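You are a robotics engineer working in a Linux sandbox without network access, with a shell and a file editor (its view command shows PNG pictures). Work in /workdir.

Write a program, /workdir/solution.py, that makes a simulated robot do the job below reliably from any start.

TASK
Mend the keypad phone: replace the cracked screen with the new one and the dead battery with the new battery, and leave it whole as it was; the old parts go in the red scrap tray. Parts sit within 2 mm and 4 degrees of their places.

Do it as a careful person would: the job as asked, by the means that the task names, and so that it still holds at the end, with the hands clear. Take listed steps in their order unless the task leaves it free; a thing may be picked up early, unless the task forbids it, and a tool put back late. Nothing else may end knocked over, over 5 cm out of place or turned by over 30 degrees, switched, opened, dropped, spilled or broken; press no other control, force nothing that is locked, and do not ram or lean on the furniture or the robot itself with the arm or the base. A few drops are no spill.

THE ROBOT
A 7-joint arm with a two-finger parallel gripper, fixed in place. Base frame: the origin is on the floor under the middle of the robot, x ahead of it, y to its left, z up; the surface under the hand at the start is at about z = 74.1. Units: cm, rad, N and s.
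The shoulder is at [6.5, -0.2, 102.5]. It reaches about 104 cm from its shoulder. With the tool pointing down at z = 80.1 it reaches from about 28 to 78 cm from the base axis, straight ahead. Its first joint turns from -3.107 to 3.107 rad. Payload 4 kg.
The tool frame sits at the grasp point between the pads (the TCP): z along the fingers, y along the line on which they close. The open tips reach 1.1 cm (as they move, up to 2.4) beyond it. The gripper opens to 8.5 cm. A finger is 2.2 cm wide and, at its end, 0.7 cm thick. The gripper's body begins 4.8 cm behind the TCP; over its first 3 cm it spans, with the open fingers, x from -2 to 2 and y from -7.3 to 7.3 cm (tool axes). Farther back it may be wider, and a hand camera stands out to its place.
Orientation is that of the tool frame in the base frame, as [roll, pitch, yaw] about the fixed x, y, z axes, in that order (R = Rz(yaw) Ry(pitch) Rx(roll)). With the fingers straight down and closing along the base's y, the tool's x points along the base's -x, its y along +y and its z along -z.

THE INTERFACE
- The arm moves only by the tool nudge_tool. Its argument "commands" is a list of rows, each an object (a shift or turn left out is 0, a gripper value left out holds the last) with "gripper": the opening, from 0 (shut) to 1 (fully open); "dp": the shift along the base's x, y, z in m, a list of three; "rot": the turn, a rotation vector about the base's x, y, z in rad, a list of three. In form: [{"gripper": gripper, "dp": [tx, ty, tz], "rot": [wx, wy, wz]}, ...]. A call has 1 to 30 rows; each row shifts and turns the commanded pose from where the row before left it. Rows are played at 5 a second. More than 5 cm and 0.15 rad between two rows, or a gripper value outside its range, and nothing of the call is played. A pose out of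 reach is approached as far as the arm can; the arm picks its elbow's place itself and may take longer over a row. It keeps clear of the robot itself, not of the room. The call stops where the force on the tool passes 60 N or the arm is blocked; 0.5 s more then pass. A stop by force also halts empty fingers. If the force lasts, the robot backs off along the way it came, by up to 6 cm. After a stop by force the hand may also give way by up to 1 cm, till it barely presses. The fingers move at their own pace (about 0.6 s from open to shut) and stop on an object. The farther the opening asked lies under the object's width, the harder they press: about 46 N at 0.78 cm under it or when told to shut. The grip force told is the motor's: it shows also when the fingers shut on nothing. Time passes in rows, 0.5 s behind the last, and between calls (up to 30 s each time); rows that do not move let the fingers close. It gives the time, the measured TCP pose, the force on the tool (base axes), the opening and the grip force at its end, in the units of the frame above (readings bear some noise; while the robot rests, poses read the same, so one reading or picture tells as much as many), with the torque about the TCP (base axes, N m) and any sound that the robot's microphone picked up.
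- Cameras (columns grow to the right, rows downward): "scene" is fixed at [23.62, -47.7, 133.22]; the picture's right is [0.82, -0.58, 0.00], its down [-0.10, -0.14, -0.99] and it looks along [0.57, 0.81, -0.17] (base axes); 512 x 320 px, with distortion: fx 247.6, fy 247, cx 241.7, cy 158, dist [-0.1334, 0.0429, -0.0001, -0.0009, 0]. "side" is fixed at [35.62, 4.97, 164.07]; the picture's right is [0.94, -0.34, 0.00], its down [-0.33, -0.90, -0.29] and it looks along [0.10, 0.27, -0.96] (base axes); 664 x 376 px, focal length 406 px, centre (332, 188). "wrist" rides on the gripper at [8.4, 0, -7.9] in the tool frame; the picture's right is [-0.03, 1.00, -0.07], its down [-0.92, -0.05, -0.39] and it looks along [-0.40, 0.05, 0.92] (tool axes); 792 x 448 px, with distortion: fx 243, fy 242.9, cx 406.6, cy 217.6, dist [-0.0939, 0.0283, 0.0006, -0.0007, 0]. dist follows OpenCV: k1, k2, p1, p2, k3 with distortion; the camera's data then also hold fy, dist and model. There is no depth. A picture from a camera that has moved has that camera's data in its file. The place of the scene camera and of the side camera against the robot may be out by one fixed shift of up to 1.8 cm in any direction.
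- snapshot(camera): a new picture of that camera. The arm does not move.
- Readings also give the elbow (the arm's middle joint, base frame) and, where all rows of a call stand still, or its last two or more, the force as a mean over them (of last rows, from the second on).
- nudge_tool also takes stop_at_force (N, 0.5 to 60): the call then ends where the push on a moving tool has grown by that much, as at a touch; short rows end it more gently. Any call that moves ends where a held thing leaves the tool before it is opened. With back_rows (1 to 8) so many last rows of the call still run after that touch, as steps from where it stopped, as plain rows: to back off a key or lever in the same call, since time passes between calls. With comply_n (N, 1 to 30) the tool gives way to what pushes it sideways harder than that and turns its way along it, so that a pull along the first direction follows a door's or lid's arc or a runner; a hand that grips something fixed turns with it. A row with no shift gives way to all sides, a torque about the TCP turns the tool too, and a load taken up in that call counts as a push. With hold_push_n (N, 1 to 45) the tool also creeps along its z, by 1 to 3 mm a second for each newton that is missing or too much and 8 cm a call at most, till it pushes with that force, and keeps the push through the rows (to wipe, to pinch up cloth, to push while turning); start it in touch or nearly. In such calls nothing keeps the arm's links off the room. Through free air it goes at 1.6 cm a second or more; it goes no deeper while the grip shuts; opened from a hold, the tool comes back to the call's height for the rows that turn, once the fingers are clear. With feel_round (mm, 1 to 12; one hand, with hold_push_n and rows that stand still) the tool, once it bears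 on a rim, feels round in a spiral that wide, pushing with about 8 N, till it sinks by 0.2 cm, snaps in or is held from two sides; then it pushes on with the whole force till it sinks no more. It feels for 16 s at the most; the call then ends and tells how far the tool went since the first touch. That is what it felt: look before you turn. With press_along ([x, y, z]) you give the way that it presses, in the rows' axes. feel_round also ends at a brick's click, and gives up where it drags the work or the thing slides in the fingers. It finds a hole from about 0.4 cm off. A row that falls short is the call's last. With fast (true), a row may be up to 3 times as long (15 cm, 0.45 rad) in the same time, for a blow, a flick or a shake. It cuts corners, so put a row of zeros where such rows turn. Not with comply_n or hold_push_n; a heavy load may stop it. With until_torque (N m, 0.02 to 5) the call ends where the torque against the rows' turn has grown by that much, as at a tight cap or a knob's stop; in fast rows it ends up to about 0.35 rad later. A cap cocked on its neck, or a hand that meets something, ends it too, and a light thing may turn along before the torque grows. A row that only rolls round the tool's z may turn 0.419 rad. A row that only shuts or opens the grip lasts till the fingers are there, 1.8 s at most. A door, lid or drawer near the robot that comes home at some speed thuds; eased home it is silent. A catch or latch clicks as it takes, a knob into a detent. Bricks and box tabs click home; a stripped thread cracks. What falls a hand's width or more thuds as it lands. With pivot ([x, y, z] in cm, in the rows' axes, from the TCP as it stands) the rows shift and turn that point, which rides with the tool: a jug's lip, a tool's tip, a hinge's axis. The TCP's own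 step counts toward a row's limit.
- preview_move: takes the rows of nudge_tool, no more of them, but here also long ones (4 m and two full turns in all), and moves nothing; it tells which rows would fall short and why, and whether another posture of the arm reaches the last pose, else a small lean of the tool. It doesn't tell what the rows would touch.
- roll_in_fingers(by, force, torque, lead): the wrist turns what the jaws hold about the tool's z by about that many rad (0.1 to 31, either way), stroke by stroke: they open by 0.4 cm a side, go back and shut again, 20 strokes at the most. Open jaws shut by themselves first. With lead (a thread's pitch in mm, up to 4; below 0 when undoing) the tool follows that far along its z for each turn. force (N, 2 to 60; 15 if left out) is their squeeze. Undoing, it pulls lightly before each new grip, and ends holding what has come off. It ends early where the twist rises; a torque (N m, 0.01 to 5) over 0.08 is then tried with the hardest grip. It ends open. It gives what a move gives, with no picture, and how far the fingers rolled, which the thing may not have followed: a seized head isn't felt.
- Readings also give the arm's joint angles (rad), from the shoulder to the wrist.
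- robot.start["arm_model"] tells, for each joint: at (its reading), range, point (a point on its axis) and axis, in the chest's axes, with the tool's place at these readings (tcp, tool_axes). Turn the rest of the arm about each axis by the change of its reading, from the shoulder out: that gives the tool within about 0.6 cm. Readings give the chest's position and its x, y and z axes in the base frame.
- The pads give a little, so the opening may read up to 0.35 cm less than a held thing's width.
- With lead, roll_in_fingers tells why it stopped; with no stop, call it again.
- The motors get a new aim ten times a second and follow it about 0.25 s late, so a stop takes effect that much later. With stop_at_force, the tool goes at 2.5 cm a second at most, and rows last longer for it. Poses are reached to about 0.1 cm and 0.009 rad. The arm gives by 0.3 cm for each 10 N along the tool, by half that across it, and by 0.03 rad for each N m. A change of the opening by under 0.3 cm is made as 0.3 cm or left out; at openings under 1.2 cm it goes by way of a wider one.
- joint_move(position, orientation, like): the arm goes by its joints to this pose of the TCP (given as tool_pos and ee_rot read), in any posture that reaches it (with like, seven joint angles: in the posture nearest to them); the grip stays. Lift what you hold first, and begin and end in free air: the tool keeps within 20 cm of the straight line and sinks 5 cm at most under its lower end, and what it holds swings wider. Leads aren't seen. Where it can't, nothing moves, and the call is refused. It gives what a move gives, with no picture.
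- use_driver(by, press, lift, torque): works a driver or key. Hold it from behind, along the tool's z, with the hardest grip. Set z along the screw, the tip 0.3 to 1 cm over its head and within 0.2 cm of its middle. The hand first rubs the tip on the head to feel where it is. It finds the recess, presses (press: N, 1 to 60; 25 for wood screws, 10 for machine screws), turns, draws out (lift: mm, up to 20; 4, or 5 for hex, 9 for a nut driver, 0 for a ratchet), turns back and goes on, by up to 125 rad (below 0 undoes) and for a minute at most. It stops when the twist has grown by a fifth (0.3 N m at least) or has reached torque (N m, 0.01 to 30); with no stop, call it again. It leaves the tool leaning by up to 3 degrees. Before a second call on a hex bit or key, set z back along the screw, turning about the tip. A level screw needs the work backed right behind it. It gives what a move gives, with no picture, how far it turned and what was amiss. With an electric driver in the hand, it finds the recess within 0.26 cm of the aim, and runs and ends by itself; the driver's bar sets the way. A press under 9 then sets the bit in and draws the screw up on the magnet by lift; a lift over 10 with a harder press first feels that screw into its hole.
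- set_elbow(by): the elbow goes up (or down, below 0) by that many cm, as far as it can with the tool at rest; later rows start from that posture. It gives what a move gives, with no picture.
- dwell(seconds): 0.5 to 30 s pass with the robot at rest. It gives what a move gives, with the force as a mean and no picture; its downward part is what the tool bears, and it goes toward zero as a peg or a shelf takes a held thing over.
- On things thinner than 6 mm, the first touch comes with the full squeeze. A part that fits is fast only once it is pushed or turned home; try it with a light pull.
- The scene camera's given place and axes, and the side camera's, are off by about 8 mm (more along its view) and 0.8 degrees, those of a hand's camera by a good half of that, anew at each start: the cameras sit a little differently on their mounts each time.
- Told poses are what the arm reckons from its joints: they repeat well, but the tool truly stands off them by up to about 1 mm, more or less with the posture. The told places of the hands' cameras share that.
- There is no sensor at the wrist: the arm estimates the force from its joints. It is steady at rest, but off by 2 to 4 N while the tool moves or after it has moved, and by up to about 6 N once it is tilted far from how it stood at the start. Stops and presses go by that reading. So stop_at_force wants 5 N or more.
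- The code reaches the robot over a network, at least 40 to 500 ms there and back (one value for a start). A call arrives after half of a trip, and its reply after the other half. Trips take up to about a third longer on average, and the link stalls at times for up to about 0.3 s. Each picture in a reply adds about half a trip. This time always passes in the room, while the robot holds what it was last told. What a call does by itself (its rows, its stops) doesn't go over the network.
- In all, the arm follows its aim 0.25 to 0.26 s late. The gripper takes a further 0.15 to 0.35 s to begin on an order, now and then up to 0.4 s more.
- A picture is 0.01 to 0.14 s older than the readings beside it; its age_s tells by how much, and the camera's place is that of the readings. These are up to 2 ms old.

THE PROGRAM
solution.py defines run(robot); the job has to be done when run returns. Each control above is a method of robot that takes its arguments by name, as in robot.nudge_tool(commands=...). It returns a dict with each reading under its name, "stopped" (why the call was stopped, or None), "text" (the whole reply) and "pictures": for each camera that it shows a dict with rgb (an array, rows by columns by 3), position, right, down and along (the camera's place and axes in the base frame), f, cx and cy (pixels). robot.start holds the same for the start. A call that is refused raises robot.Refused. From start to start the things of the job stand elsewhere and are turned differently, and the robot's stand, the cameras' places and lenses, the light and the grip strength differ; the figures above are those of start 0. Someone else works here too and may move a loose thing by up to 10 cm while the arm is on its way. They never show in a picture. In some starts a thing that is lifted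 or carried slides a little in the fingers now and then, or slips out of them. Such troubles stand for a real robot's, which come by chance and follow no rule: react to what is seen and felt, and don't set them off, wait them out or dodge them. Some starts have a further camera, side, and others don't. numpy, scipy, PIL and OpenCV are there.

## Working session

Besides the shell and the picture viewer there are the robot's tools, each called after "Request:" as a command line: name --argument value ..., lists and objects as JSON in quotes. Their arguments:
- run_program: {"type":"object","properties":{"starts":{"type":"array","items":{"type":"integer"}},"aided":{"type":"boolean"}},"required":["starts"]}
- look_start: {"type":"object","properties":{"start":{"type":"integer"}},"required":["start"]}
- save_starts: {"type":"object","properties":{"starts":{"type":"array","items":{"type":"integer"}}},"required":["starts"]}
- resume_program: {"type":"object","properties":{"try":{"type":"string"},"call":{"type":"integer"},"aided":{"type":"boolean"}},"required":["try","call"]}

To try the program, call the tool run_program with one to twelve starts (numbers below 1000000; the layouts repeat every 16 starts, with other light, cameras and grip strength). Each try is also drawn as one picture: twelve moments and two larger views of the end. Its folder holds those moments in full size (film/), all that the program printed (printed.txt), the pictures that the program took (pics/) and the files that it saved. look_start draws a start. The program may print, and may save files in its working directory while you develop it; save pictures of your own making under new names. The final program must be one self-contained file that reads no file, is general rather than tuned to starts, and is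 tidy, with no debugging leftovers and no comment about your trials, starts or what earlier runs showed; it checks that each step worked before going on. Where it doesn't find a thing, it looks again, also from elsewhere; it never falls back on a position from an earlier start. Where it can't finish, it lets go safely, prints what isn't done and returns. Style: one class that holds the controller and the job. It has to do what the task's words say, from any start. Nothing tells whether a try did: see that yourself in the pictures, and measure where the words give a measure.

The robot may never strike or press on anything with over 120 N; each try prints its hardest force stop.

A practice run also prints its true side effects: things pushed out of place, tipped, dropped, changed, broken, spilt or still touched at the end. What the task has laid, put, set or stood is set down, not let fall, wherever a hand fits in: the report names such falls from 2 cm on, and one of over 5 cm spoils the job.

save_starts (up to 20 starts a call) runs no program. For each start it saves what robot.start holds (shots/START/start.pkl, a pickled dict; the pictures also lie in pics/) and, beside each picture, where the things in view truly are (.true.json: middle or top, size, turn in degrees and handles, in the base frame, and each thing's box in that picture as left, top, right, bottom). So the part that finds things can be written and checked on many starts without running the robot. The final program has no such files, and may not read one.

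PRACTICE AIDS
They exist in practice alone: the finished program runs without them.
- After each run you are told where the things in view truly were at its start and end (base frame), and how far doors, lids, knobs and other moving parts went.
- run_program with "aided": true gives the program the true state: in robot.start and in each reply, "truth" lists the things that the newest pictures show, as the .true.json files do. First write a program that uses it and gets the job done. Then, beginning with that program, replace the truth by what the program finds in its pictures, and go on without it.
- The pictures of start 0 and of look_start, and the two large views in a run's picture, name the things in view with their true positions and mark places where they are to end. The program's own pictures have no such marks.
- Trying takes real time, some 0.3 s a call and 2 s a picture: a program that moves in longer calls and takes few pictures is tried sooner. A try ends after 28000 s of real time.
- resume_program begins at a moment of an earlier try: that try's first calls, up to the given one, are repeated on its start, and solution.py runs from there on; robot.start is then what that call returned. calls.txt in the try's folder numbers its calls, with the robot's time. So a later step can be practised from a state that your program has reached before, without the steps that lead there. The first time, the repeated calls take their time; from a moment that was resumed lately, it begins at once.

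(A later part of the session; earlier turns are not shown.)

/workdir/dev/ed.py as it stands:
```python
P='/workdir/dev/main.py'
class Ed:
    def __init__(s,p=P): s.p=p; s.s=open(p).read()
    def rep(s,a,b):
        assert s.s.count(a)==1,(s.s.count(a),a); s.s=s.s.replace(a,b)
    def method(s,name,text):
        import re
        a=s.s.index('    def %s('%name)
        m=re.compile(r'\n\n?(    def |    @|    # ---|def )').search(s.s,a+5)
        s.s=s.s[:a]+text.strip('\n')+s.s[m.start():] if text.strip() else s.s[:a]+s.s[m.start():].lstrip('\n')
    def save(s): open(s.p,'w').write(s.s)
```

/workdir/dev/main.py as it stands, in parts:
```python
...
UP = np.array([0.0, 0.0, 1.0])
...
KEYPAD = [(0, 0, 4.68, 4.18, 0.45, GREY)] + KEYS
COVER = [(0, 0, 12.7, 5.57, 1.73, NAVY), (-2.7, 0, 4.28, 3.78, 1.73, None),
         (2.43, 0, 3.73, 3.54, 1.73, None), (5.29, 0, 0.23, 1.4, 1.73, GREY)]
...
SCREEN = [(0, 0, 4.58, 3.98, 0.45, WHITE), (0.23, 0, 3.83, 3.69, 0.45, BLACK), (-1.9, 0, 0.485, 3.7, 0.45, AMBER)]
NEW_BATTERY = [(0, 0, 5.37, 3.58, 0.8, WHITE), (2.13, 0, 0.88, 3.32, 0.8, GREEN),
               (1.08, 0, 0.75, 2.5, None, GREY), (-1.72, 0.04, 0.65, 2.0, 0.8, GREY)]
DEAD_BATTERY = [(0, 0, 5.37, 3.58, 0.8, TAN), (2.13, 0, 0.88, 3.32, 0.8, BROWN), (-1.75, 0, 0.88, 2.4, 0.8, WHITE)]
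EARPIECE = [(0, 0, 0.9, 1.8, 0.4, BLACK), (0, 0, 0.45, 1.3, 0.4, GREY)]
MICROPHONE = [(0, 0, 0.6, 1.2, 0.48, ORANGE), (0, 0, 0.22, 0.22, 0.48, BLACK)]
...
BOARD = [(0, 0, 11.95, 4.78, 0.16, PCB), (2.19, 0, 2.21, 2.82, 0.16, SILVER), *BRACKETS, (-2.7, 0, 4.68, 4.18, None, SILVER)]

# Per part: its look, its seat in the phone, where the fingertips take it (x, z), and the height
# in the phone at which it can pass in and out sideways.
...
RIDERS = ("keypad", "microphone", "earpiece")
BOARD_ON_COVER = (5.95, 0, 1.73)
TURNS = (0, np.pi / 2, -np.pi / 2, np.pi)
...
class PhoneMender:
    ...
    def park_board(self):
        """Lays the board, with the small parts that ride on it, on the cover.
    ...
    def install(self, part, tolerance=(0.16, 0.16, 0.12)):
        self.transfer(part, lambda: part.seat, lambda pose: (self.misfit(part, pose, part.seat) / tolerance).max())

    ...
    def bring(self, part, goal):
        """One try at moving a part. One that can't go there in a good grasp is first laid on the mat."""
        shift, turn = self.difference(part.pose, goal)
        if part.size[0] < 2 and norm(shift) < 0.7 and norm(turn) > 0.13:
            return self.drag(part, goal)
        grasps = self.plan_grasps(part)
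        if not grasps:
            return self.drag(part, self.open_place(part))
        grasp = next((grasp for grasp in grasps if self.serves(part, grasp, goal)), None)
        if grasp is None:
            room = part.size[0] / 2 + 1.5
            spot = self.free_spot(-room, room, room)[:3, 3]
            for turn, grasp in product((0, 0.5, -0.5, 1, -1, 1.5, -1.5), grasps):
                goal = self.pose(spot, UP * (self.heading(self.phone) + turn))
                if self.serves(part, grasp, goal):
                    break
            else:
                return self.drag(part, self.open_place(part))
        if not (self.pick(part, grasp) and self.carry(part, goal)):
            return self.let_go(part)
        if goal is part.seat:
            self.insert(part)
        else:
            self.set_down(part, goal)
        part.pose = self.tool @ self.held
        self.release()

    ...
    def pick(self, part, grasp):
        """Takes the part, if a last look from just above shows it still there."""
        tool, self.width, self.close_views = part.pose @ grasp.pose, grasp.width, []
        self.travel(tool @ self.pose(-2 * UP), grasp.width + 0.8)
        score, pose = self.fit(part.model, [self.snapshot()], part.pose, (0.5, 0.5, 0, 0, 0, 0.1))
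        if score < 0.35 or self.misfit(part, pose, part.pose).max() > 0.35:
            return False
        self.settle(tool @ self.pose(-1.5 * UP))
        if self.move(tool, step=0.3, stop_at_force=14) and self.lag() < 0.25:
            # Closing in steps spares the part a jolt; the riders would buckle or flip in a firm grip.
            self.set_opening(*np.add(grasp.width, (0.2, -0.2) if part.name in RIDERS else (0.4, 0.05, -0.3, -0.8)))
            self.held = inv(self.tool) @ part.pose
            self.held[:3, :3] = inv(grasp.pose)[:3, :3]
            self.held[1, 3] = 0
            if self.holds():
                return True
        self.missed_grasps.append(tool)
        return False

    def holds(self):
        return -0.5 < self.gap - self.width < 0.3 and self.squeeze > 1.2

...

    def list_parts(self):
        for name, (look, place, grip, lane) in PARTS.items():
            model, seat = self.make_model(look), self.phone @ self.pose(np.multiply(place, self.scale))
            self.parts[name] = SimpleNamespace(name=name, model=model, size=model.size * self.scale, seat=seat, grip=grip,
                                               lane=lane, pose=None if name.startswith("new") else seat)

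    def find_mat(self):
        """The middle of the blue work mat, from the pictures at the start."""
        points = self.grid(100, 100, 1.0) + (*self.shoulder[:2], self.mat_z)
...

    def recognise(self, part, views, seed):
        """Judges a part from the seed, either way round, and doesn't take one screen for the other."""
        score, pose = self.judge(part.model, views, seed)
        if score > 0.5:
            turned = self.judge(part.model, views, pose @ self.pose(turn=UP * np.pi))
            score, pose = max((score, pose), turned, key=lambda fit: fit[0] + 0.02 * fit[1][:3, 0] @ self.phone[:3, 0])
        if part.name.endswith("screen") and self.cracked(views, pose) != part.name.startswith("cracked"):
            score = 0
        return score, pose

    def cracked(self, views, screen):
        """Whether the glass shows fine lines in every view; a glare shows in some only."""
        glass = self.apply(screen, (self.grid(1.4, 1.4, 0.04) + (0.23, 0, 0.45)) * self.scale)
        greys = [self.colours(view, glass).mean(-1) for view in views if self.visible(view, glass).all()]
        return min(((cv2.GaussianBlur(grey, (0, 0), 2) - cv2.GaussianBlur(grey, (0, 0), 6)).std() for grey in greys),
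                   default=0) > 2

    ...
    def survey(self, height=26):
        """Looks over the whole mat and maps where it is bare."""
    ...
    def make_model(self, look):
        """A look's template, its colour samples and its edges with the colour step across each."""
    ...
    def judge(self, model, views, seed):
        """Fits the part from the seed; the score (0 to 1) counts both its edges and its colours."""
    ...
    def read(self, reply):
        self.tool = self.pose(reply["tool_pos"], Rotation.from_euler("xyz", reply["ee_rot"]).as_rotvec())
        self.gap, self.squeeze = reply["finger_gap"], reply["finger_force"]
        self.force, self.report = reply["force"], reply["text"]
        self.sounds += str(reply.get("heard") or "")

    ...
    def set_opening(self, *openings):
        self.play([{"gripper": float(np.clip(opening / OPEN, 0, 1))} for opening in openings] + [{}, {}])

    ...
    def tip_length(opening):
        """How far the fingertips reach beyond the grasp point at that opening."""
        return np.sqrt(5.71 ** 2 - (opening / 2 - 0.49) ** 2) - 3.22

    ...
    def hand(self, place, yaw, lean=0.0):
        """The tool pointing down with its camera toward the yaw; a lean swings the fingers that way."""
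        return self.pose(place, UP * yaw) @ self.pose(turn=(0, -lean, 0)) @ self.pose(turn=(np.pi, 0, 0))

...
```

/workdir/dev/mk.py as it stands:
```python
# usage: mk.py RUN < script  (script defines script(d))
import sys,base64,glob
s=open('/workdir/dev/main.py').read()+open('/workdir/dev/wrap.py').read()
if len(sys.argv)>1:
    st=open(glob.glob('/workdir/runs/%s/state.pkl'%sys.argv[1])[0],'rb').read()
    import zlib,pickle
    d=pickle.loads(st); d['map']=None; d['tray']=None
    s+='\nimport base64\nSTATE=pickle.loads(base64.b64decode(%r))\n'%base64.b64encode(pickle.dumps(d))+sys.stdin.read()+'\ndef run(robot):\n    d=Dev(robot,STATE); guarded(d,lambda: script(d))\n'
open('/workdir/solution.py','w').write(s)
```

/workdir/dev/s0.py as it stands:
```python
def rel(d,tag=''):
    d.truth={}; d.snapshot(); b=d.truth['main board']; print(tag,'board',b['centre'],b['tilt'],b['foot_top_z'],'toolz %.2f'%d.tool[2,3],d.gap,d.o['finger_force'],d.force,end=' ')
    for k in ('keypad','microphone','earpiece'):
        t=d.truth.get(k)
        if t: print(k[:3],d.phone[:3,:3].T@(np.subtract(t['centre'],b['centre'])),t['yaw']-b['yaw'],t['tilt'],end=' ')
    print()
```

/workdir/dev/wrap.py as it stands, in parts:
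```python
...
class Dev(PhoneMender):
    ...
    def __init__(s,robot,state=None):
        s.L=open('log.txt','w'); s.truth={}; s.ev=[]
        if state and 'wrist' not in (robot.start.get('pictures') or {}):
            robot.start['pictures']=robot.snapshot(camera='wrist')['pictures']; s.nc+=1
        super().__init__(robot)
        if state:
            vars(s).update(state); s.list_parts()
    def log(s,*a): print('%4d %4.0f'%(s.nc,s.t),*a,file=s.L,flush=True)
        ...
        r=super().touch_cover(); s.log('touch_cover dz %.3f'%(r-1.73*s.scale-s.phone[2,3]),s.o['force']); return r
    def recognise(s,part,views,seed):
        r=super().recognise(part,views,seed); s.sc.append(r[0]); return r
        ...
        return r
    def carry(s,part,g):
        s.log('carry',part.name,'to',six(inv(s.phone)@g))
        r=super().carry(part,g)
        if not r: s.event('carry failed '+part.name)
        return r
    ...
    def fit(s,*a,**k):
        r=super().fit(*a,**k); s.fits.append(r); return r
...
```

```bash
cd /workdir/dev && python - <<'E'
from ed import Ed
e=Ed()
e.rep('''            # Closing in steps spares the part a jolt; the riders would buckle or flip in a firm grip.
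            self.set_opening(*np.add(grasp.width, (0.2, -0.2) if part.name in RIDERS else (0.4, 0.05, -0.3, -0.8)))
''','''            self.close_on(part)
''')
e.rep('''    def holds(self):
''','''    def close_on(self, part):
        """Closes in steps, which spares the part a jolt, and no harder than the part needs."""
        self.set_opening(*np.add(self.width, (0.2, -0.2) if part.name in RIDERS else (0.4, 0.05, -0.3)))
        for tighter in (0.62, 0.94):
            if self.squeeze < part.squeeze:
                self.set_opening(self.width - tighter)

    def holds(self):
''')
a=e.s.index('# Per part:'); b=e.s.index('BOARD_ON_COVER =')
e.s=e.s[:a]+'''# Per part: its look, its seat in the phone, where the fingertips take it (x, z), the grip force it
# needs, and the height in the phone at which it can pass in and out sideways.
PARTS = {
    "cover": (COVER, (0, 0, 0.12), (0, 0.25), 55, 2.9),
    "cracked screen": (SCREEN, (2.26, 0, 1.0), (0, 0.06), 10, 1.65),
    "new screen": (SCREEN, (2.26, 0, 1.0), (0, 0.06), 10, 1.65),
    "board": (BOARD, (0, 0, 0.84), (1.9, -0.7), 18, 2.1),
    "dead battery": (DEAD_BATTERY, (-0.81, 0, 0), (0, 0.12), 15, 1.2),
    "new battery": (NEW_BATTERY, (-0.81, 0, 0), (0, 0.12), 15, 1.2),
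    "keypad": (KEYPAD, (-2.7, 0, 1.0), (0, 0.1), 0, 1.7),
    "earpiece": (EARPIECE, (5.33, 0, 1.0), (0, 0.1), 0, 1.7),
    "microphone": (MICROPHONE, (-5.52, 0, 1.0), (0, 0.1), 0, 2.1),
}
TINY = ("microphone", "earpiece")
RIDERS = ("keypad", *TINY)
'''+e.s[b:]
e.method('list_parts','''
    def list_parts(self):
        for name, (look, place, grip, squeeze, lane) in PARTS.items():
            model, seat = self.make_model(look), self.phone @ self.pose(np.multiply(place, self.scale))
            self.parts[name] = SimpleNamespace(
                name=name, model=model, size=model.size * self.scale, seat=seat, grip=grip, squeeze=squeeze, lane=lane,
                pose=None if name.startswith("new") else seat)
''')
e.rep('if part.size[0] < 2 and norm(shift)','if part.name in TINY and norm(shift)')
e.method('recognise','''
    def recognise(self, part, views, seed):
        """Judges a part from the seed, either way round, and doesn't take one screen for the other."""
        half_turn = self.pose(turn=UP * np.pi)
        score, pose = self.judge(part.model, views, seed)
        if part.name in TINY:
            # These look the same from both ends.
            return score, pose if pose[:3, 0] @ self.phone[:3, 0] > 0 else pose @ half_turn
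        if score > 0.5:
            turned = self.judge(part.model, views, pose @ half_turn)
            score, pose = max((score, pose), turned, key=lambda fit: fit[0] + 0.02 * fit[1][:3, 0] @ self.phone[:3, 0])
        if part.name.endswith("screen") and self.cracked(views, pose) != part.name.startswith("cracked"):
            score = 0
        return score, pose
''')
e.save()
w=Ed('/workdir/dev/wrap.py')
w.rep("    def carry(s,part,g):","""    def set_opening(s,*o):
        super().set_opening(*o); s.log('  opening %.2f'%(o[-1]-(s.width or 0)),'gap-w %.2f'%(s.gap-(s.width or 0)),s.squeeze)
    def carry(s,part,g):""")
w.save()
E
python mk.py
```

```text
(no output)
```

Request:
run_program --starts '[136,137,138,139,140,141,142,143,144,145,146,148]' --aided true

```text
start 136: the program ran to its end; ended at 829 s after 659 calls; force stops 0; side effects: none; picture: runs/037_start136/film.png
truly, at the start (base frame, cm): new battery middle [47.0, 22.5, 74.4], turned -22.0 degrees; new screen middle [39.6, 25.4, 75.2], turned -22.0 degrees; keypad middle [36.9, 37.8, 78.9], turned -45.0 degrees; front cover middle [38.9, 39.8, 78.3], turned -45.0 degrees; cracked screen middle [40.6, 41.4, 78.7], turned -45.0 degrees; scrap tray top [13.6, 55.8, 74.4], turned -31.0 degrees; red scrap tray middle [13.6, 55.8, 75.2], turned -31.0 degrees; spares rest middle [44.2, 29.5, 74.5], turned 29.0 degrees
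truly, at the end (base frame, cm): new battery middle [38.3, 39.2, 77.8], turned -46.0 degrees; new screen middle [40.6, 41.4, 78.7], turned -45.0 degrees; keypad middle [37.0, 37.8, 78.9], turned -45.0 degrees; front cover middle [38.9, 39.8, 78.3], turned -45.0 degrees; cracked screen middle [16.3, 54.3, 74.6], turned -31.0 degrees; dead battery middle [10.9, 57.6, 74.8], turned -32.0 degrees; scrap tray top [13.6, 55.8, 74.4], turned -31.0 degrees; red scrap tray middle [13.6, 55.8, 75.2], turned -31.0 degrees; parts rest middle [33.7, 56.7, 74.4], turned -64.0 degrees; spares rest middle [44.2, 29.5, 74.5], turned 29.0 degrees
The phone is mended and the old parts are in the scrap tray.
cpu 49 picks 10 DROP@134|carry failed cracked screen|DROP@368|carry failed new battery

start 137: the program ran to its end; ended at 574 s after 549 calls; force stops 0; side effects: none; picture: runs/037_start137/film.png
truly, at the start (base frame, cm): new battery middle [58.1, 20.9, 74.9], turned -34.0 degrees; new screen middle [50.1, 27.2, 75.0], turned -16.0 degrees; keypad middle [45.3, 36.4, 78.6], turned -43.0 degrees; front cover middle [47.0, 38.3, 78.1], turned -43.0 degrees; cracked screen middle [48.5, 39.9, 78.4], turned -43.0 degrees; scrap tray top [30.4, 42.4, 74.3], turned 1.0 degrees; red scrap tray middle [30.4, 42.4, 75.2], turned 1.0 degrees; spares rest middle [52.7, 26.6, 74.3], turned -20.0 degrees
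truly, at the end (base frame, cm): new battery middle [46.5, 37.8, 77.6], turned -43.0 degrees; new screen middle [48.5, 40.0, 78.4], turned -43.0 degrees; keypad middle [45.3, 36.4, 78.6], turned -43.0 degrees; front cover middle [47.0, 38.3, 78.1], turned -43.0 degrees; cracked screen middle [33.3, 42.6, 74.5], turned 1.0 degrees; dead battery middle [27.5, 42.5, 74.7], turned 0.0 degrees; scrap tray top [30.4, 42.4, 74.3], turned 1.0 degrees; red scrap tray middle [30.4, 42.4, 75.2], turned 1.0 degrees; parts rest middle [34.6, 60.6, 74.4], turned -36.0 degrees; spares rest middle [52.7, 26.6, 74.3], turned -20.0 degrees; leaflet middle [60.7, 59.6, 87.5], turned -44.0 degrees
The phone is mended and the old parts are in the scrap tray.
cpu 51 picks 8

start 138: the program ran to its end; ended at 601 s after 547 calls; force stops 0; side effects: none; picture: runs/037_start138/film.png
truly, at the start (base frame, cm): new battery middle [72.8, 9.9, 75.6], turned -71.0 degrees; new screen middle [70.1, 17.5, 74.4], turned -71.0 degrees; keypad middle [64.4, 27.6, 79.1], turned -58.0 degrees; front cover middle [66.8, 29.2, 78.5], turned -58.0 degrees; cracked screen middle [68.9, 30.5, 78.9], turned -58.0 degrees; scrap tray top [51.9, 42.7, 74.5], turned -24.0 degrees
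truly, at the end (base frame, cm): 
The phone is mended and the old parts are in the scrap tray.
cpu 45 picks 8

start 139: the program ran to its end; ended at 613 s after 544 calls; force stops 0; side effects: none; picture: runs/037_start139/film.png
truly, at the start (base frame, cm): new battery middle [59.7, 48.1, 75.4], turned -55.0 degrees; new screen middle [55.0, 54.4, 75.4], turned -54.0 degrees; keypad middle [38.0, 46.6, 78.9], turned -32.0 degrees; front cover middle [39.4, 48.8, 78.4], turned -32.0 degrees; cracked screen middle [40.6, 50.6, 78.7], turned -32.0 degrees; scrap tray top [19.0, 49.5, 74.5], turned -52.0 degrees; red scrap tray middle [19.0, 49.5, 75.3], turned -52.0 degrees
truly, at the end (base frame, cm): new battery middle [39.0, 48.1, 77.9], turned -32.0 degrees; new screen middle [40.6, 50.6, 78.7], turned -32.0 degrees; keypad middle [38.0, 46.6, 78.9], turned -33.0 degrees; front cover middle [39.4, 48.8, 78.4], turned -32.0 degrees; cracked screen middle [20.8, 47.1, 74.7], turned -52.0 degrees; dead battery middle [17.2, 51.8, 74.9], turned -52.0 degrees; scrap tray top [19.0, 49.5, 74.5], turned -52.0 degrees; red scrap tray middle [19.0, 49.5, 75.3], turned -52.0 degrees; parts rest middle [27.0, 73.1, 74.7], turned -63.0 degrees; spares rest middle [56.1, 51.4, 74.6], turned -69.0 degrees
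The phone is mended and the old parts are in the scrap tray.
cpu 47 picks 8

start 140: the program ran to its end; ended at 533 s after 537 calls; force stops 0; side effects: none; picture: runs/037_start140/film.png
truly, at the start (base frame, cm): new battery middle [63.9, 46.6, 74.7], turned -52.0 degrees; new screen middle [59.0, 52.9, 74.5], turned -52.0 degrees; keypad middle [41.9, 49.5, 78.1], turned -31.0 degrees; front cover middle [43.3, 51.9, 77.5], turned -31.0 degrees; cracked screen middle [44.5, 53.9, 77.9], turned -31.0 degrees; scrap tray top [17.6, 59.6, 73.6], turned -31.0 degrees
truly, at the end (base frame, cm): new battery middle [42.9, 51.3, 77.0], turned -31.0 degrees; new screen middle [44.5, 53.9, 77.9], turned -31.0 degrees; keypad middle [41.9, 49.5, 78.1], turned -31.0 degrees; front cover middle [43.3, 51.9, 77.5], turned -31.0 degrees; cracked screen middle [20.0, 58.3, 73.9], turned -31.0 degrees; dead battery middle [15.1, 61.2, 74.1], turned -31.0 degrees; scrap tray top [17.6, 59.6, 73.6], turned -31.0 degrees; red scrap tray middle [17.6, 59.6, 74.5], turned -31.0 degrees; parts rest middle [29.5, 67.9, 73.8], turned -30.0 degrees
The phone is mended and the old parts are in the scrap tray.
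cpu 44 picks 8

start 141: the program ran to its end; ended at 607 s after 547 calls; force stops 0; side effects: none; picture: runs/037_start141/film.png
truly, at the start (base frame, cm): new battery middle [58.1, 10.4, 74.0], turned -63.0 degrees; new screen middle [54.0, 17.6, 73.3], turned -61.0 degrees; keypad middle [41.4, 39.6, 78.0], turned -51.0 degrees; front cover middle [43.7, 41.4, 77.4], turned -51.0 degrees; cracked screen middle [45.6, 43.0, 77.8], turned -51.0 degrees; scrap tray top [26.9, 54.9, 73.4], turned -23.0 degrees; red scrap tray middle [26.9, 54.9, 74.3], turned -23.0 degrees
truly, at the end (base frame, cm): 
The phone is mended and the old parts are in the scrap tray.
cpu 45 picks 8 BAD new screen [  8.4 -25.4  -4.5] -10.0 0|BAD new battery [ 19.  -15.3   3. ] -28.0 0

start 142: the program ran to its end; ended at 925 s after 609 calls; force stops 0; side effects: none; picture: runs/037_start142/film.png
truly, at the start (base frame, cm): new battery middle [63.5, 23.8, 74.0], turned -9.0 degrees; new screen middle [55.7, 24.6, 74.4], turned -6.0 degrees; keypad middle [39.2, 41.6, 78.4], turned -46.0 degrees; front cover middle [41.1, 43.4, 77.8], turned -46.0 degrees; cracked screen middle [42.6, 44.9, 78.1], turned -46.0 degrees; scrap tray top [20.0, 63.7, 74.0], turned -55.0 degrees; spares rest middle [61.8, 19.3, 74.1], turned -26.0 degrees
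truly, at the end (base frame, cm): new battery middle [40.5, 42.9, 77.3], turned -47.0 degrees; new screen middle [42.6, 44.8, 78.1], turned -47.0 degrees; keypad middle [39.1, 41.6, 78.4], turned -46.0 degrees; front cover middle [41.1, 43.4, 77.8], turned -46.0 degrees; cracked screen middle [18.4, 66.2, 74.2], turned -55.0 degrees; dead battery middle [21.7, 61.6, 74.4], turned -54.0 degrees; scrap tray top [20.0, 63.7, 74.0], turned -55.0 degrees; red scrap tray middle [20.0, 63.7, 74.9], turned -55.0 degrees; parts rest middle [41.8, 63.0, 74.1], turned -75.0 degrees
The phone is mended and the old parts are in the scrap tray.
cpu 67 picks 9 gone new screen|pecks new screen 8

start 143: the program ran to its end; ended at 689 s after 581 calls; force stops 0; side effects: none; picture: runs/037_start143/film.png
truly, at the start (base frame, cm): new battery middle [78.0, 15.4, 74.1], turned -26.0 degrees; new screen middle [71.5, 18.5, 73.3], turned -26.0 degrees; keypad middle [50.0, 29.3, 77.9], turned -53.0 degrees; front cover middle [52.2, 31.0, 77.3], turned -53.0 degrees; cracked screen middle [54.0, 32.3, 77.7], turned -53.0 degrees; scrap tray top [38.7, 40.4, 73.4], turned -1.0 degrees
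truly, at the end (base frame, cm): 
The phone is mended and the old parts are in the scrap tray.
cpu 47 picks 9

start 144: the program ran to its end; ended at 745 s after 552 calls; force stops 0; side effects: none; picture: runs/037_start144/film.png
truly, at the start (base frame, cm): new battery middle [53.9, 16.6, 75.3], turned -68.0 degrees; new screen middle [50.8, 23.7, 75.0], turned -67.0 degrees; keypad middle [41.6, 35.1, 78.9], turned -44.0 degrees; front cover middle [43.4, 37.0, 78.4], turned -44.0 degrees; cracked screen middle [44.9, 38.6, 78.7], turned -44.0 degrees; scrap tray top [26.5, 48.9, 74.5], turned 3.0 degrees; red scrap tray middle [26.5, 48.9, 75.3], turned 3.0 degrees; parts rest middle [36.6, 59.0, 74.6], turned -40.0 degrees; spares rest middle [54.9, 21.1, 74.6], turned -69.0 degrees
truly, at the end (base frame, cm): new battery middle [42.9, 36.5, 77.9], turned -44.0 degrees; new screen middle [45.0, 38.6, 78.7], turned -45.0 degrees; keypad middle [41.5, 35.1, 78.9], turned -45.0 degrees; front cover middle [43.4, 37.0, 78.4], turned -44.0 degrees; cracked screen middle [23.6, 48.8, 74.7], turned 3.0 degrees; dead battery middle [29.4, 49.1, 74.9], turned 3.0 degrees; scrap tray top [26.5, 49.0, 74.5], turned 3.0 degrees; red scrap tray middle [26.5, 49.0, 75.3], turned 3.0 degrees; parts rest middle [36.6, 59.0, 74.6], turned -40.0 degrees; spares rest middle [54.9, 21.2, 74.6], turned -69.0 degrees
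The phone is mended and the old parts are in the scrap tray.
cpu 51 picks 8

start 145: the program ran to its end; ended at 753 s after 636 calls; force stops 0; side effects: none; picture: runs/037_start145/film.png
truly, at the start (base frame, cm): new battery middle [61.7, 34.1, 75.1], turned -27.0 degrees; new screen middle [55.0, 37.4, 75.0], turned -25.0 degrees; keypad middle [51.6, 47.4, 79.0], turned -49.0 degrees; front cover middle [53.6, 49.2, 78.4], turned -49.0 degrees; cracked screen middle [55.3, 50.6, 78.8], turned -49.0 degrees; scrap tray top [38.7, 58.0, 74.5], turned -78.0 degrees; red scrap tray middle [38.7, 58.0, 75.4], turned -78.0 degrees; spares rest middle [59.1, 30.5, 74.7], turned -52.0 degrees
truly, at the end (base frame, cm): new battery middle [53.0, 48.7, 77.9], turned -49.0 degrees; new screen middle [55.3, 50.6, 78.8], turned -48.0 degrees; keypad middle [51.7, 47.4, 79.0], turned -49.0 degrees; front cover middle [53.6, 49.2, 78.4], turned -49.0 degrees; cracked screen middle [39.4, 55.2, 74.8], turned 11.0 degrees; dead battery middle [38.2, 61.1, 74.9], turned 12.0 degrees; scrap tray top [38.7, 58.0, 74.5], turned -78.0 degrees; red scrap tray middle [38.7, 58.0, 75.4], turned -78.0 degrees; parts rest middle [51.7, 71.3, 74.6], turned -24.0 degrees; spares rest middle [59.3, 30.3, 74.7], turned -53.0 degrees
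The phone is mended and the old parts are in the scrap tray.
cpu 64 picks 11 pick failed new screen|pick failed new screen|pick failed new screen

start 146: the program ran to its end; ended at 644 s after 533 calls; force stops 0; side effects: none; picture: runs/037_start146/film.png
truly, at the start (base frame, cm): new battery middle [65.1, 41.0, 74.1], turned -55.0 degrees; new screen middle [61.0, 47.1, 74.8], turned -56.0 degrees; keypad middle [42.3, 51.3, 78.7], turned -44.0 degrees; front cover middle [44.3, 53.4, 78.1], turned -44.0 degrees; cracked screen middle [46.0, 55.1, 78.4], turned -44.0 degrees; scrap tray top [16.1, 66.2, 74.1], turned -34.0 degrees; spares rest middle [58.8, 46.9, 74.2], turned -101.0 degrees
truly, at the end (base frame, cm): new battery middle [43.8, 52.8, 77.5], turned -44.0 degrees; new screen middle [46.0, 55.2, 78.4], turned -44.0 degrees; keypad middle [42.3, 51.3, 78.7], turned -44.0 degrees; front cover middle [44.3, 53.4, 78.1], turned -44.0 degrees; cracked screen middle [13.3, 68.2, 74.4], turned -34.0 degrees; dead battery middle [18.7, 64.6, 74.5], turned -34.0 degrees; scrap tray top [16.1, 66.2, 74.1], turned -34.0 degrees; red scrap tray middle [16.1, 66.2, 75.0], turned -34.0 degrees; parts rest middle [33.6, 73.1, 74.2], turned -26.0 degrees
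The phone is mended and the old parts are in the scrap tray.
cpu 44 picks 8

start 148: the program ran to its end; ended at 1021 s after 648 calls; force stops 0; side effects: none; picture: runs/037_start148/film.png
truly, at the start (base frame, cm): new battery middle [62.1, 7.0, 75.4], turned -56.0 degrees; new screen middle [57.9, 13.2, 76.1], turned -58.0 degrees; keypad middle [45.9, 28.4, 79.7], turned -56.0 degrees; front cover middle [48.0, 29.8, 79.2], turned -56.0 degrees; cracked screen middle [49.8, 31.0, 79.5], turned -56.0 degrees; scrap tray top [25.6, 45.4, 75.4], turned -71.0 degrees
truly, at the end (base frame, cm): new battery middle [47.4, 29.4, 78.7], turned -56.0 degrees; new screen middle [49.8, 31.0, 79.5], turned -56.0 degrees; keypad middle [46.0, 28.4, 79.7], turned -57.0 degrees; front cover middle [48.0, 29.8, 79.2], turned -56.0 degrees; cracked screen middle [26.6, 42.7, 75.6], turned 19.0 degrees; dead battery middle [24.6, 48.2, 75.7], turned 19.0 degrees; scrap tray top [25.6, 45.4, 75.4], turned -71.0 degrees; red scrap tray middle [25.6, 45.4, 76.1], turned -71.0 degrees; parts rest middle [41.2, 48.5, 77.0], turned -82.0 degrees
The phone is mended and the old parts are in the scrap tray.
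cpu 52 picks 10 DROP@425|carry failed new screen
```

```bash
cd /workdir/runs && rm -rf 037*/pics; sed -n '/inspect earpiece/,/inspect cover/p' 037_start145/log.txt | cut -c1-200; echo;  sed -n '/inspect earpiece/,/inspect cover/p' 037_start148/log.txt | cut -c1-200; echo; sed -n '/inspect earpiece/,/inspect cover/p' 037_start142/log.txt | cut -c1-200; for f in 037*; do echo $f $(grep -E "opening -" $f/log.txt | head -7 | awk '{print $4":"$7}'); done
```

```text
 391  457 inspect earpiece True views [73, 74, 75] first 0.79 best 0.79 seat [-0.011  0.01   0.115  0.     0.     0.011] h 4.54 moved [-0.01  0.01  0.12] true [0.02 0.05 0.  ] 0
 412  496 inspect new screen False views [80, 81, 82] first 0.00 best 0.00
 421  506 inspect new screen True views [83, 84, 85] first 0.93 best 0.93 out [-8.979 -9.774 -3.705 -0.319 -0.099  0.405] h 0.72 moved [0.07 0.02 0.32] true [ 0.02  0.06 -0.01] 19
 421  506 grasp new screen [0 0 0] cost 5.5 [ 0.   -0.04  2.48  0.    0.   -0.  ]
 432  519   opening -0.30 gap-w -0.37 0.0
 433  521   opening -0.62 gap-w -0.64 0.0
 434  522   opening -0.94 gap-w -1.03 1.0
 434  522 pick new screen False view 86 gap-w -1.03 ff 1.0 lag 0.26 [-1.3, 2.0, 3.5]
 434  522 EVENT pick failed new screen
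 436  525   opening -0.23 gap-w -0.25 0.4
 449  537 inspect new screen True views [87, 88, 89] first 0.92 best 0.92 out [-8.879 -9.903 -3.699 -0.326 -0.097  0.403] h 0.73 moved [ 0.04 -0.15 -0.05] true [-0.02  0.03 -0.  ] 19
 449  537 grasp new screen [ 0.   0.  -0.8] cost 11.9 [-0.8  -0.06  2.51  0.   -0.    0.  ]
 462  556   opening -0.30 gap-w -0.28 0.2
 463  562   opening -0.62 gap-w -0.67 0.3
 464  568   opening -0.94 gap-w -1.00 0.1
 464  568 pick new screen False view 90 gap-w -1.00 ff 0.1 lag 0.25 [0.0, 3.6, 1.5]
 464  568 EVENT pick failed new screen
 466  570   opening -0.17 gap-w -0.16 0.0
 479  583 inspect new screen True views [91, 92, 93] first 0.90 best 0.90 out [ -8.856 -10.095  -3.697  -0.337  -0.104   0.478] h 0.73 moved [-0.06 -0.05 -0.06] true [ 0.02  0.1  -0.  ] 20
 479  583 grasp new screen [ 0.   0.  -1.5] cost 16.4 [-1.5  -0.07  2.54  0.    0.    0.  ]
 492  599 stopped in row 5: the held thing left the tool; the commanded pose is now the measured one [0.3, 1.1, -1.8] [ -8.3  -10.08  -0.05] [1.009, 0.909, 0.368, 1.484, 0.037, 0.623, 0.386] 3.69
 492  599   opening -0.30 gap-w -0.31 0.0
 493  600   opening -0.62 gap-w -0.64 0.2
 494  602   opening -0.94 gap-w -1.03 0.1
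 494  602 pick new screen False view 94 gap-w -1.03 ff 0.1 lag 0.04 [0.8, 2.5, 0.0]
 494  602 EVENT pick failed new screen
 496  604   opening -0.23 gap-w -0.25 0.2
 509  616 inspect new screen True views [95, 96, 97] first 0.91 best 0.91 out [ -8.771 -10.053  -3.685  -0.335  -0.111   0.487] h 0.74 moved [0.09 0.07 0.01] true [0.06 0.08 0.01] 20
 509  616 grasp new screen [0.  0.1 1. ] cost 17.0 [ 0.98 -0.05  2.58  0.   -0.1   0.  ]
 522  630   opening -0.30 gap-w -0.04 18.8
 522  630 pick new screen True view 98 gap-w -0.04 ff 18.8 lag 0.01 [0.6, 0.3, -1.2]
 522  630 carry new screen to [2.27 0.02 1.   0.   0.   0.  ]
 527  637 held new screen view 99 first 0.76 [ 0.02  0.03  0.   -0.    0.   -0.  ] best 0.76 [ 0.02  0.03  0.   -0.    0.   -0.  ]
 534  644   peck [ 0.01 -0.    0.13  0.    0.   -0.  ] [-0.3, 1.2, 3.0]
 534  644 insert new screen
 536  646   opening 0.76 gap-w 0.71 0.0
 547  657 inspect new screen True views [100, 101, 102] first 0.98 best 0.98 seat [-0.015 -0.018 -0.015  0.     0.     0.006] h 4.41 moved [-0.03 -0.03 -0.14] true [ 0.03  0.08 -0.1 ] 0
 556  665 inspect cover True views [103, 104, 105] first 0.79 best 0.79 out [  2.962 -25.033  -3.541   0.      0.      0.001] h 0.00 moved [-0.01 -0.02  0.  ] true [-0.05  0.03 -0.07] 0

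 380  605 inspect earpiece True views [73, 74, 75] first 0.86 best 0.86 seat [ 0.011 -0.023  0.001  0.     0.    -0.01 ] h 4.35 moved [ 0.01 -0.02  0.  ] true [ 0.01 -0.14 -0.17] 0
 401  651 inspect new screen False views [80, 81, 82] first 0.00 best 0.00
 410  668 inspect new screen True views [83, 84, 85] first 0.83 best 0.83 out [ -3.212 -19.334  -3.373  -0.269  -0.228   0.002] h 0.98 moved [ 0.1  -0.11  0.55] true [ 0.   -0.07 -0.13] 19
 410  668 grasp new screen [ 0.  -0.1  0. ] cost 5.5 [0.03 0.   2.47 0.   0.1  0.  ]
 423  688   opening -0.30 gap-w -0.04 16.8
 423  688 pick new screen True view 86 gap-w -0.04 ff 16.8 lag 0.08 [-0.6, 1.2, 2.0]
 423  688 carry new screen to [ 2.13 -0.04  0.94  0.    0.   -0.  ]
 425  694 EVENT DROP@425
 425  694 stopped in row 7: the held thing left the tool; the commanded pose is now the measured one [-1.0, -1.1, -0.3] [ 2.14 -7.01  4.13] [0.702, 0.852, 0.407, 1.351, -0.321, 1.108, 0.337] 3.43
 425  694 EVENT carry failed new screen
 457  734   opening 0.48 gap-w 0.50 0.0
 470  750 inspect new screen True views [87, 88, 89] first 0.95 best 0.95 out [ 0.031 -6.855 -4.048  0.015  0.138 -0.183] h 0.30 moved [ 0.01  0.2  -0.4 ] true [-0.05 -0.11 -0.19] 9
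 482  770 grasp new screen [ 1.57  0.3  -1.5 ] cost 16.9 [-0.   -1.76  2.52  0.24 -0.24  1.56]
 494  791   opening -0.30 gap-w -0.03 17.8
 494  791 pick new screen True view 94 gap-w -0.03 ff 17.8 lag 0.08 [0.8, -1.0, 2.8]
 494  791 carry new screen to [-7.   10.   -3.41  0.    0.   -0.  ]
 503  809 set_down new screen [ 0.1  -0.01  0.03  0.01 -0.   -0.  ] [-0.4, 0.7, 3.8]
 505  812   opening 0.77 gap-w 0.75 0.1
 517  828 inspect new screen True views [95, 96, 97] first 0.95 best 0.95 out [-9.09  10.093 -4.349  0.     0.     0.005] h 0.00 moved [-0.06  0.1  -0.03] true [ 0.02 -0.11 -0.19] 0
 517  828 grasp new screen [0 0 0] cost 3.6 [ 0.    0.    2.38  0.   -0.   -0.  ]
 529  848   opening -0.30 gap-w -0.04 16.7
 529  848 pick new screen True view 98 gap-w -0.04 ff 16.7 lag 0.05 [0.8, 1.1, 1.5]
 529  848 carry new screen to [ 2.13 -0.04  0.94  0.    0.   -0.  ]
 534  857 held new screen view 99 first 0.87 [-0.04  0.01 -0.   -0.   -0.    0.  ] best 0.87 [-0.04  0.01 -0.   -0.   -0.    0.  ]
 541  868   peck [-0.01 -0.05 -0.05 -0.    0.   -0.  ] [-0.2, 0.3, 0.2]
 541  868 insert new screen
 543  871   opening 0.76 gap-w 0.81 0.1
 555  885 inspect new screen True views [100, 101, 102] first 0.93 best 0.93 seat [ 0.002 -0.065 -0.014  0.     0.    -0.006] h 4.33 moved [0.02 0.03 0.03] true [ 0.03 -0.09 -0.16] 0
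 564  897 inspect cover True views [103, 104, 105] first 0.88 best 0.88 out [-10.058 -12.966  -3.52   -0.     -0.     -1.602] h 0.00 moved [-0.    0.02  0.  ] true [-0.03 -0.09 -0.19] 0

 388  596 inspect earpiece True views [74, 75, 76] first 0.84 best 0.84 seat [-0.029  0.     0.038  0.     0.    -0.006] h 4.42 moved [-0.03  0.    0.04] true [ 0.04 -0.06 -0.08] 0
 409  640 inspect new screen True views [81, 82, 83] first 0.85 best 0.85 out [ -4.526 -23.738  -3.663  -0.299  -0.014   0.683] h 0.72 moved [-0.15 -0.02  0.31] true [0.02 0.01 0.03] 15
 409  640 grasp new screen [ 0.  -0.1  0. ] cost 5.9 [ 0.03 -0.01  2.49  0.    0.1   0.  ]
 414  648 pick new screen False view 84 gap-w 0.77 ff 0.0 lag 0.05 [1.3, 0.9, -1.3]
 414  648 EVENT gone new screen
 435  677 inspect new screen True views [88, 89, 90] first 0.00 best 0.93 out [  1.595 -20.118  -4.289  -0.034  -0.083   0.151] h 0.10 moved [ 7.07 -0.96 -0.31] true [0.   0.02 0.02] 0
 435  677 grasp new screen [0 0 0] cost 3.3 [ 0.    0.    2.36  0.   -0.    0.  ]
 448  696   opening -0.30 gap-w -0.04 16.8
 448  696 pick new screen True view 91 gap-w -0.04 ff 16.8 lag 0.07 [0.3, 1.3, 2.7]
 448  696 carry new screen to [ 2.2  -0.02  0.97  0.    0.   -0.  ]
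 453  705 held new screen view 92 first 0.84 [-0.1   0.03  0.   -0.    0.04  0.  ] best 0.84 [-0.1   0.03  0.   -0.    0.04  0.  ]
 460  715   peck [ 0.03  0.05  0.25 -0.    0.   -0.  ] [-1.0, -1.8, 8.8]
 468  727   peck [ 0.13  0.    0.23 -0.   -0.   -0.  ] [-0.9, -0.1, 8.0]
 472  733   peck [-0.14  0.01  0.24 -0.   -0.   -0.  ] [-1.2, -0.2, 6.7]
 479  743   peck [-0.04  0.12  0.25 -0.   -0.   -0.  ] [-1.1, -0.4, 8.4]
 487  754   peck [ 0.01 -0.07  0.25 -0.   -0.   -0.  ] [-1.2, 0.5, 8.7]
 495  765   peck [ 0.31 -0.02  0.38 -0.01 -0.    0.  ] [-1.9, -1.6, 8.7]
 503  777   peck [-0.27 -0.01  0.23 -0.01 -0.   -0.  ] [-0.3, 0.0, 3.9]
 511  788   peck [ 0.06  0.04  0.21  0.   -0.   -0.  ] [-0.7, 0.5, 5.4]
 511  788 insert new screen
 511  788 EVENT pecks new screen 8
 513  791   opening 0.76 gap-w 0.77 0.1
 524  804 inspect new screen True views [93, 94, 95] first 0.87 best 0.87 seat [-0.076 -0.046 -0.023  0.     0.    -0.005] h 4.36 moved [-0.14 -0.07 -0.23] true [ 0.07  0.02 -0.02] 0
 533  816 inspect cover True views [96, 97, 98] first 0.75 best 0.75 out [ -0.054 -12.943  -3.53    0.      0.     -0.003] h 0.00 moved [-0.03  0.    0.  ] true [-0.01 -0.03 -0.06] 0
037_start136 -0.30:20.8 -0.62:24.7 -0.94:42.0 -0.30:20.0 -0.30:16.1 -0.30:16.1 -0.62:20.9
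037_start137 -0.30:14.2 -0.62:37.6 -0.94:65.1 -0.30:14.7 -0.30:17.4 -0.62:37.6 -0.30:17.2
037_start138 -0.30:15.8 -0.62:50.5 -0.94:90.4 -0.30:20.0 -0.30:15.8 -0.62:50.5 -0.30:20.2
037_start139 -0.30:17.7 -0.62:20.8 -0.94:35.0 -0.30:17.0 -0.30:17.5 -0.62:17.1 -0.94:28.0
037_start140 -0.30:23.4 -0.62:55.1 -0.30:18.3 -0.30:19.8 -0.30:24.4 -0.30:18.9 -0.30:17.3
037_start141 -0.30:18.1 -0.62:59.1 -0.30:18.1 -0.30:16.0 -0.62:47.5 -0.30:21.6 -0.30:23.6
037_start142 -0.30:19.2 -0.62:37.7 -0.94:64.3 -0.30:18.9 -0.30:17.9 -0.62:37.5 -0.30:18.6
037_start143 -0.30:17.7 -0.62:45.2 -0.94:79.5 -0.30:13.8 -0.30:13.9 -0.62:43.8 -0.30:20.0
037_start144 -0.30:17.0 -0.62:21.3 -0.94:35.1 -0.30:20.8 -0.30:17.1 -0.62:21.0 -0.30:20.5
037_start145 -0.30:18.7 -0.62:39.2 -0.94:68.1 -0.30:17.9 -0.30:13.8 -0.62:38.8 -0.30:13.2
037_start146 -0.30:18.9 -0.62:31.8 -0.94:39.8 -0.30:18.1 -0.30:17.7 -0.62:24.4 -0.30:18.1
037_start148 -0.30:17.7 -0.62:36.9 -0.94:36.6 -0.30:17.5 -0.30:18.3 -0.30:17.2 -0.30:17.0
```

```bash
cd /workdir/dev && python - <<'E'
from ed import Ed
e=Ed()
e.method('close_on','')
e.rep('''            self.close_on(part)
''','''            self.set_opening(*np.add(grasp.width, part.closing))
''')
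a=e.s.index('# Per part:'); b=e.s.index('TINY =')
e.s=e.s[:a]+'''# The fingers close in steps, which spares a part the jolt: their openings against its width.
GENTLE, LIGHT, FIRM = (0.2, -0.2), (0.4, 0.05, -0.3), (0.4, 0.05, -0.3, -0.9)

# Per part: its look, its seat in the phone, where the fingertips take it (x, z), how they close,
# and the height in the phone at which it can pass in and out sideways.
PARTS = {
    "cover": (COVER, (0, 0, 0.12), (0, 0.25), FIRM, 2.9),
    "cracked screen": (SCREEN, (2.26, 0, 1.0), (0, 0.06), LIGHT, 1.65),
    "new screen": (SCREEN, (2.26, 0, 1.0), (0, 0.06), LIGHT, 1.65),
    "board": (BOARD, (0, 0, 0.84), (1.9, -0.7), FIRM, 2.1),
    "dead battery": (DEAD_BATTERY, (-0.81, 0, 0), (0, 0.12), LIGHT, 1.2),
    "new battery": (NEW_BATTERY, (-0.81, 0, 0), (0, 0.12), LIGHT, 1.2),
    "keypad": (KEYPAD, (-2.7, 0, 1.0), (0, 0.1), GENTLE, 1.7),
    "earpiece": (EARPIECE, (5.33, 0, 1.0), (0, 0.1), GENTLE, 1.7),
    "microphone": (MICROPHONE, (-5.52, 0, 1.0), (0, 0.1), GENTLE, 2.1),
}
'''+e.s[b:]
e.rep('(look, place, grip, squeeze, lane)','(look, place, grip, closing, lane)')
e.rep('squeeze=squeeze','closing=closing')
e.rep('''            if self.gap > self.width - 0.5:
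''','''            if self.squeeze > 1.2:
''')
e.rep('''            tool = part.pose @ frame @ self.hand(tips, 0, lean) @ self.pose(-UP * self.tip_length(width))
''','''            # The hand stays a little more upright than a tilted part, so that the mat leaves both fingers a hold.
            upright = self.pose(turn=(-0.16 * (part.pose @ frame)[2, 1], 0, 0))
            tool = part.pose @ frame @ upright @ self.hand(tips, 0, lean) @ self.pose(-UP * self.tip_length(width))
''')
e.save()
E
cat > s1.py <<'E'
def script(d):
    place(d,cover=(2.96,-25.03,-3.42))
    p=d.parts['new screen']; p.pose=d.phone@d.pose((-6.7,-9.8,-2.7),(-0.3,-0.1,0.4))
    d.survey(); d.install(p)
    print(open('log.txt').read()[-1500:])
E
cat s1.py | python mk.py 037_start145
```

```text
(no output)
```

Request:
resume_program --try "037_start145" --call 421 --aided true

```text
start 145: the program ran to its end; ended at 566 s after 57 calls; force stops 0; side effects: none; picture: runs/038_start145/film.png
truly, at the start (base frame, cm): new battery middle [61.7, 34.1, 75.1], turned -27.0 degrees; new screen middle [55.0, 37.4, 75.0], turned -25.0 degrees; keypad middle [51.6, 47.4, 79.0], turned -49.0 degrees; front cover middle [53.6, 49.2, 78.4], turned -49.0 degrees; cracked screen middle [55.3, 50.6, 78.8], turned -49.0 degrees; scrap tray top [38.7, 58.0, 74.5], turned -78.0 degrees; red scrap tray middle [38.7, 58.0, 75.4], turned -78.0 degrees; spares rest middle [59.1, 30.5, 74.7], turned -52.0 degrees
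truly, at the end (base frame, cm): new battery middle [53.0, 48.7, 77.9], turned -49.0 degrees; new screen middle [55.4, 50.7, 78.8], turned -49.0 degrees; main board middle [53.7, 49.2, 78.6], turned -48.0 degrees; keypad middle [51.7, 47.4, 79.0], turned -48.0 degrees; earpiece middle [57.6, 52.7, 78.8], turned -49.0 degrees; microphone middle [49.5, 45.5, 78.8], turned -48.0 degrees; front cover middle [72.5, 32.4, 75.0], turned -49.0 degrees; cracked screen middle [39.4, 55.2, 74.8], turned 11.0 degrees; dead battery middle [38.2, 61.1, 74.9], turned 12.0 degrees; scrap tray top [38.7, 58.0, 74.5], turned -78.0 degrees; red scrap tray middle [38.7, 58.0, 75.4], turned -78.0 degrees; spares rest middle [59.1, 30.5, 74.7], turned -52.0 degrees; parts rest middle [51.7, 71.3, 74.6], turned -24.0 degrees; leaflet middle [76.1, 70.5, 86.7], turned -55.0 degrees
  21  527 inspect new screen True views [4, 5, 6] first 0.93 best 0.93 out [-8.978 -9.778 -3.717 -0.315 -0.096  0.403] h 0.71 moved [ 0.    0.03 -0.  ] true [ 0.03  0.06 -0.02] 19
  21  527 grasp new screen [0 0 0] cost 3.5 [ 0.   -0.12  2.34  0.05  0.    0.  ]
  31  539   opening -0.30 gap-w -0.04 16.6
  31  539 pick new screen True view 7 gap-w -0.04 ff 16.6 lag -0.01 [1.5, 3.1, -1.1]
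  31  539 carry new screen to [ 2.27 -0.    1.    0.    0.   -0.  ]
  36  545 held new screen view 8 first 0.79 [0.01 0.02 0.   0.   0.02 0.  ] best 0.79 [0.01 0.02 0.   0.   0.02 0.  ]
  43  553   peck [ 0.05  0.01  0.08 -0.   -0.01  0.  ] [0.1, -1.1, 3.3]
  43  553 insert new screen
  45  555   opening 0.76 gap-w 0.80 0.0
  57  565 inspect new screen True views [9, 10, 11] first 0.96 best 0.96 seat [0.056 0.034 0.014 0.    0.    0.002] h 4.44 moved [ 0.    0.03 -0.07] true [-0.05  0.07 -0.08] 0

cpu 1 picks 1
```

```bash
cd /workdir/dev && grep -n -B6 -A8 "DROP" ../runs/015_start54/log.txt | cut -c1-200; grep -l "DROP" ../runs/*/log.txt | while read f; do echo $f $(grep -A3 "EVENT DROP" $f | grep "carry failed" | awk '{print $6,$7}') ; done; grep -h "EVENT slid" ../runs/*/log.txt | awk '{print $5,$6}' | sort | uniq -c; ls ../runs | wc -l
```

```text
../runs/030_start65/log.txt
../runs/034_start114/log.txt cracked screen
../runs/034_start118/log.txt new battery
../runs/037_start136/log.txt cracked screen new battery
../runs/037_start148/log.txt new screen
      1 board [-0.03
      1 board [-0.04
      1 board [-0.05
      1 board [-0.12
      2 board [-0.14
      1 board [-0.15
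      2 board [-0.16
      1 board [-0.18
      1 board [-0.36
      1 cover [
      2 cover [-0.05
      1 cover [-0.07
      1 cover [-0.1
      1 cracked screen
      1 dead battery
      1 keypad [-0.18
      3 new battery
      1 new screen
122
```

```bash
cd /workdir/dev && sed -n '/grasp board/,$p' ../runs/015_start54/log.txt | head -14 | cut -c1-200; sed -n '184,194p' ../runs/015_start54/calls.txt; grep -H "EVENT slid" ../runs/*/log.txt | cut -c9-110; grep -H "carry failed" ../runs/*/log.txt | cut -c9-110
```

```text
 172   190 grasp board [ 2.069  0.     1.827  0.    -0.     0.   ] goal [  1.573 -13.174  -1.723   0.      0.     -0.197]
 185   203 pick board True view 38 gap-w -0.03 ff 60.0 lag -0.01 [-1.5, -0.3, 2.8] [0.853, 0.956, 0.124, 1.114, -0.117, 1.077, 0.016]
 187   206 EVENT stop@187 in row 4: the held thing left the 
 187   206 [-1.1, 3.0, -0.3] [54.63, 38.56, 81.76] [0.717, 0.944, 0.113, 1.107, -0.108, 1.096, 0.14] 3.72
 187   206 EVENT carry failed board
 201   220 inspect board False views [39, 40, 41] first 0.11 best 0.52
 201   220 EVENT miss board
 213   238 inspect board False views [39, 40, 41] first 0.43 best 0.52
 213   238 EVENT miss board
 225   270 inspect board False views [39, 40, 41] first 0.43 best 0.52
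 225   270 EVENT miss board
184 201.5 s nudge_tool
185 203.1 s nudge_tool
186 204.4 s nudge_tool
187 205.8 s nudge_tool
188 207.1 s nudge_tool
189 208.8 s nudge_tool
190 210.0 s nudge_tool
191 211.2 s nudge_tool
192 213.2 s nudge_tool
193 214.8 s nudge_tool
194 215.6 s nudge_tool
012_start32/log.txt: 341   360 EVENT slid board [-0.04  0.19  0.08]
012_start35/log.txt: 353   375 EVENT slid board [-0.15 -0.08 -0.  ]
012_start37/log.txt: 351   362 EVENT slid board [-0.05 -0.18 -0.04]
013_start49/log.txt: 199   249 EVENT slid board [-0.12 -0.04  0.02]
013_start49/log.txt: 367   453 EVENT slid board [-0.16 -0.06  0.02]
013_start50/log.txt: 461   492 EVENT slid new screen [ 0.12  0.18 -0.01]
013_start51/log.txt:  76    80 EVENT slid cover [-0.1   0.05  0.04]
013_start52/log.txt: 314   373 EVENT slid new battery [-0.15 -0.11  0.01]
013_start53/log.txt: 358   376 EVENT slid board [-0.18 -0.01  0.01]
013_start54/log.txt: 310   332 EVENT slid dead battery [ 0.12  0.19 -0.03]
013_start54/log.txt: 416   446 EVENT slid board [-0.14 -0.12 -0.04]
013_start56/log.txt: 139   186 EVENT slid cracked screen [0.45 0.39 0.05]
013_start56/log.txt: 360   465 EVENT slid board [-0.36 -0.21  0.04]
013_start57/log.txt: 200   211 EVENT slid board [-0.14 -0.03  0.01]
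013_start57/log.txt: 367   380 EVENT slid board [-0.16 -0.04  0.03]
015_start51/log.txt:  70    82 EVENT slid cover [-0.05 -0.73  0.02]
015_start63/log.txt: 528   568 EVENT slid cover [-0.05 -0.46  0.05]
016_start54/log.txt: 296  329 EVENT slid new battery [-0.06 -0.42  0.01]
016_start65/log.txt: 193  281 EVENT slid board [-0.03 -0.25 -0.06]
030_start65/log.txt: 105  954 EVENT slid keypad [-0.18 -0.4   0.11]
033_start101/log.txt: 513  516 EVENT slid cover [-0.07 -0.75  0.02]
034_start117/log.txt: 292  452 EVENT slid new battery [-0.14 -0.43  0.01]
034_start117/log.txt: 461  709 EVENT slid cover [ 0.01 -0.76  0.01]
013_start51/log.txt: 248   241 EVENT carry failed dead battery
013_start54/log.txt: 137   147 EVENT carry failed cracked screen
015_start54/log.txt: 187   206 EVENT carry failed board
015_start62/log.txt: 430   536 EVENT carry failed new screen
034_start114/log.txt: 132  146 EVENT carry failed cracked screen
034_start118/log.txt: 294  318 EVENT carry failed new battery
037_start136/log.txt: 134  181 EVENT carry failed cracked screen
037_start136/log.txt: 368  480 EVENT carry failed new battery
037_start148/log.txt: 425  694 EVENT carry failed new screen
```

```bash
cd /workdir/dev && cat > s1.py <<'E'
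def script(d):
    place(d,cover=(-4,-12,-3.42,-0.19))
    d.survey()
    try:
        d.park_board(); rel(d)
    finally:
        print(open('log.txt').read()[-3500:])
E
cat s0.py s1.py | python mk.py 016_start54
```

```text
(no output)
```

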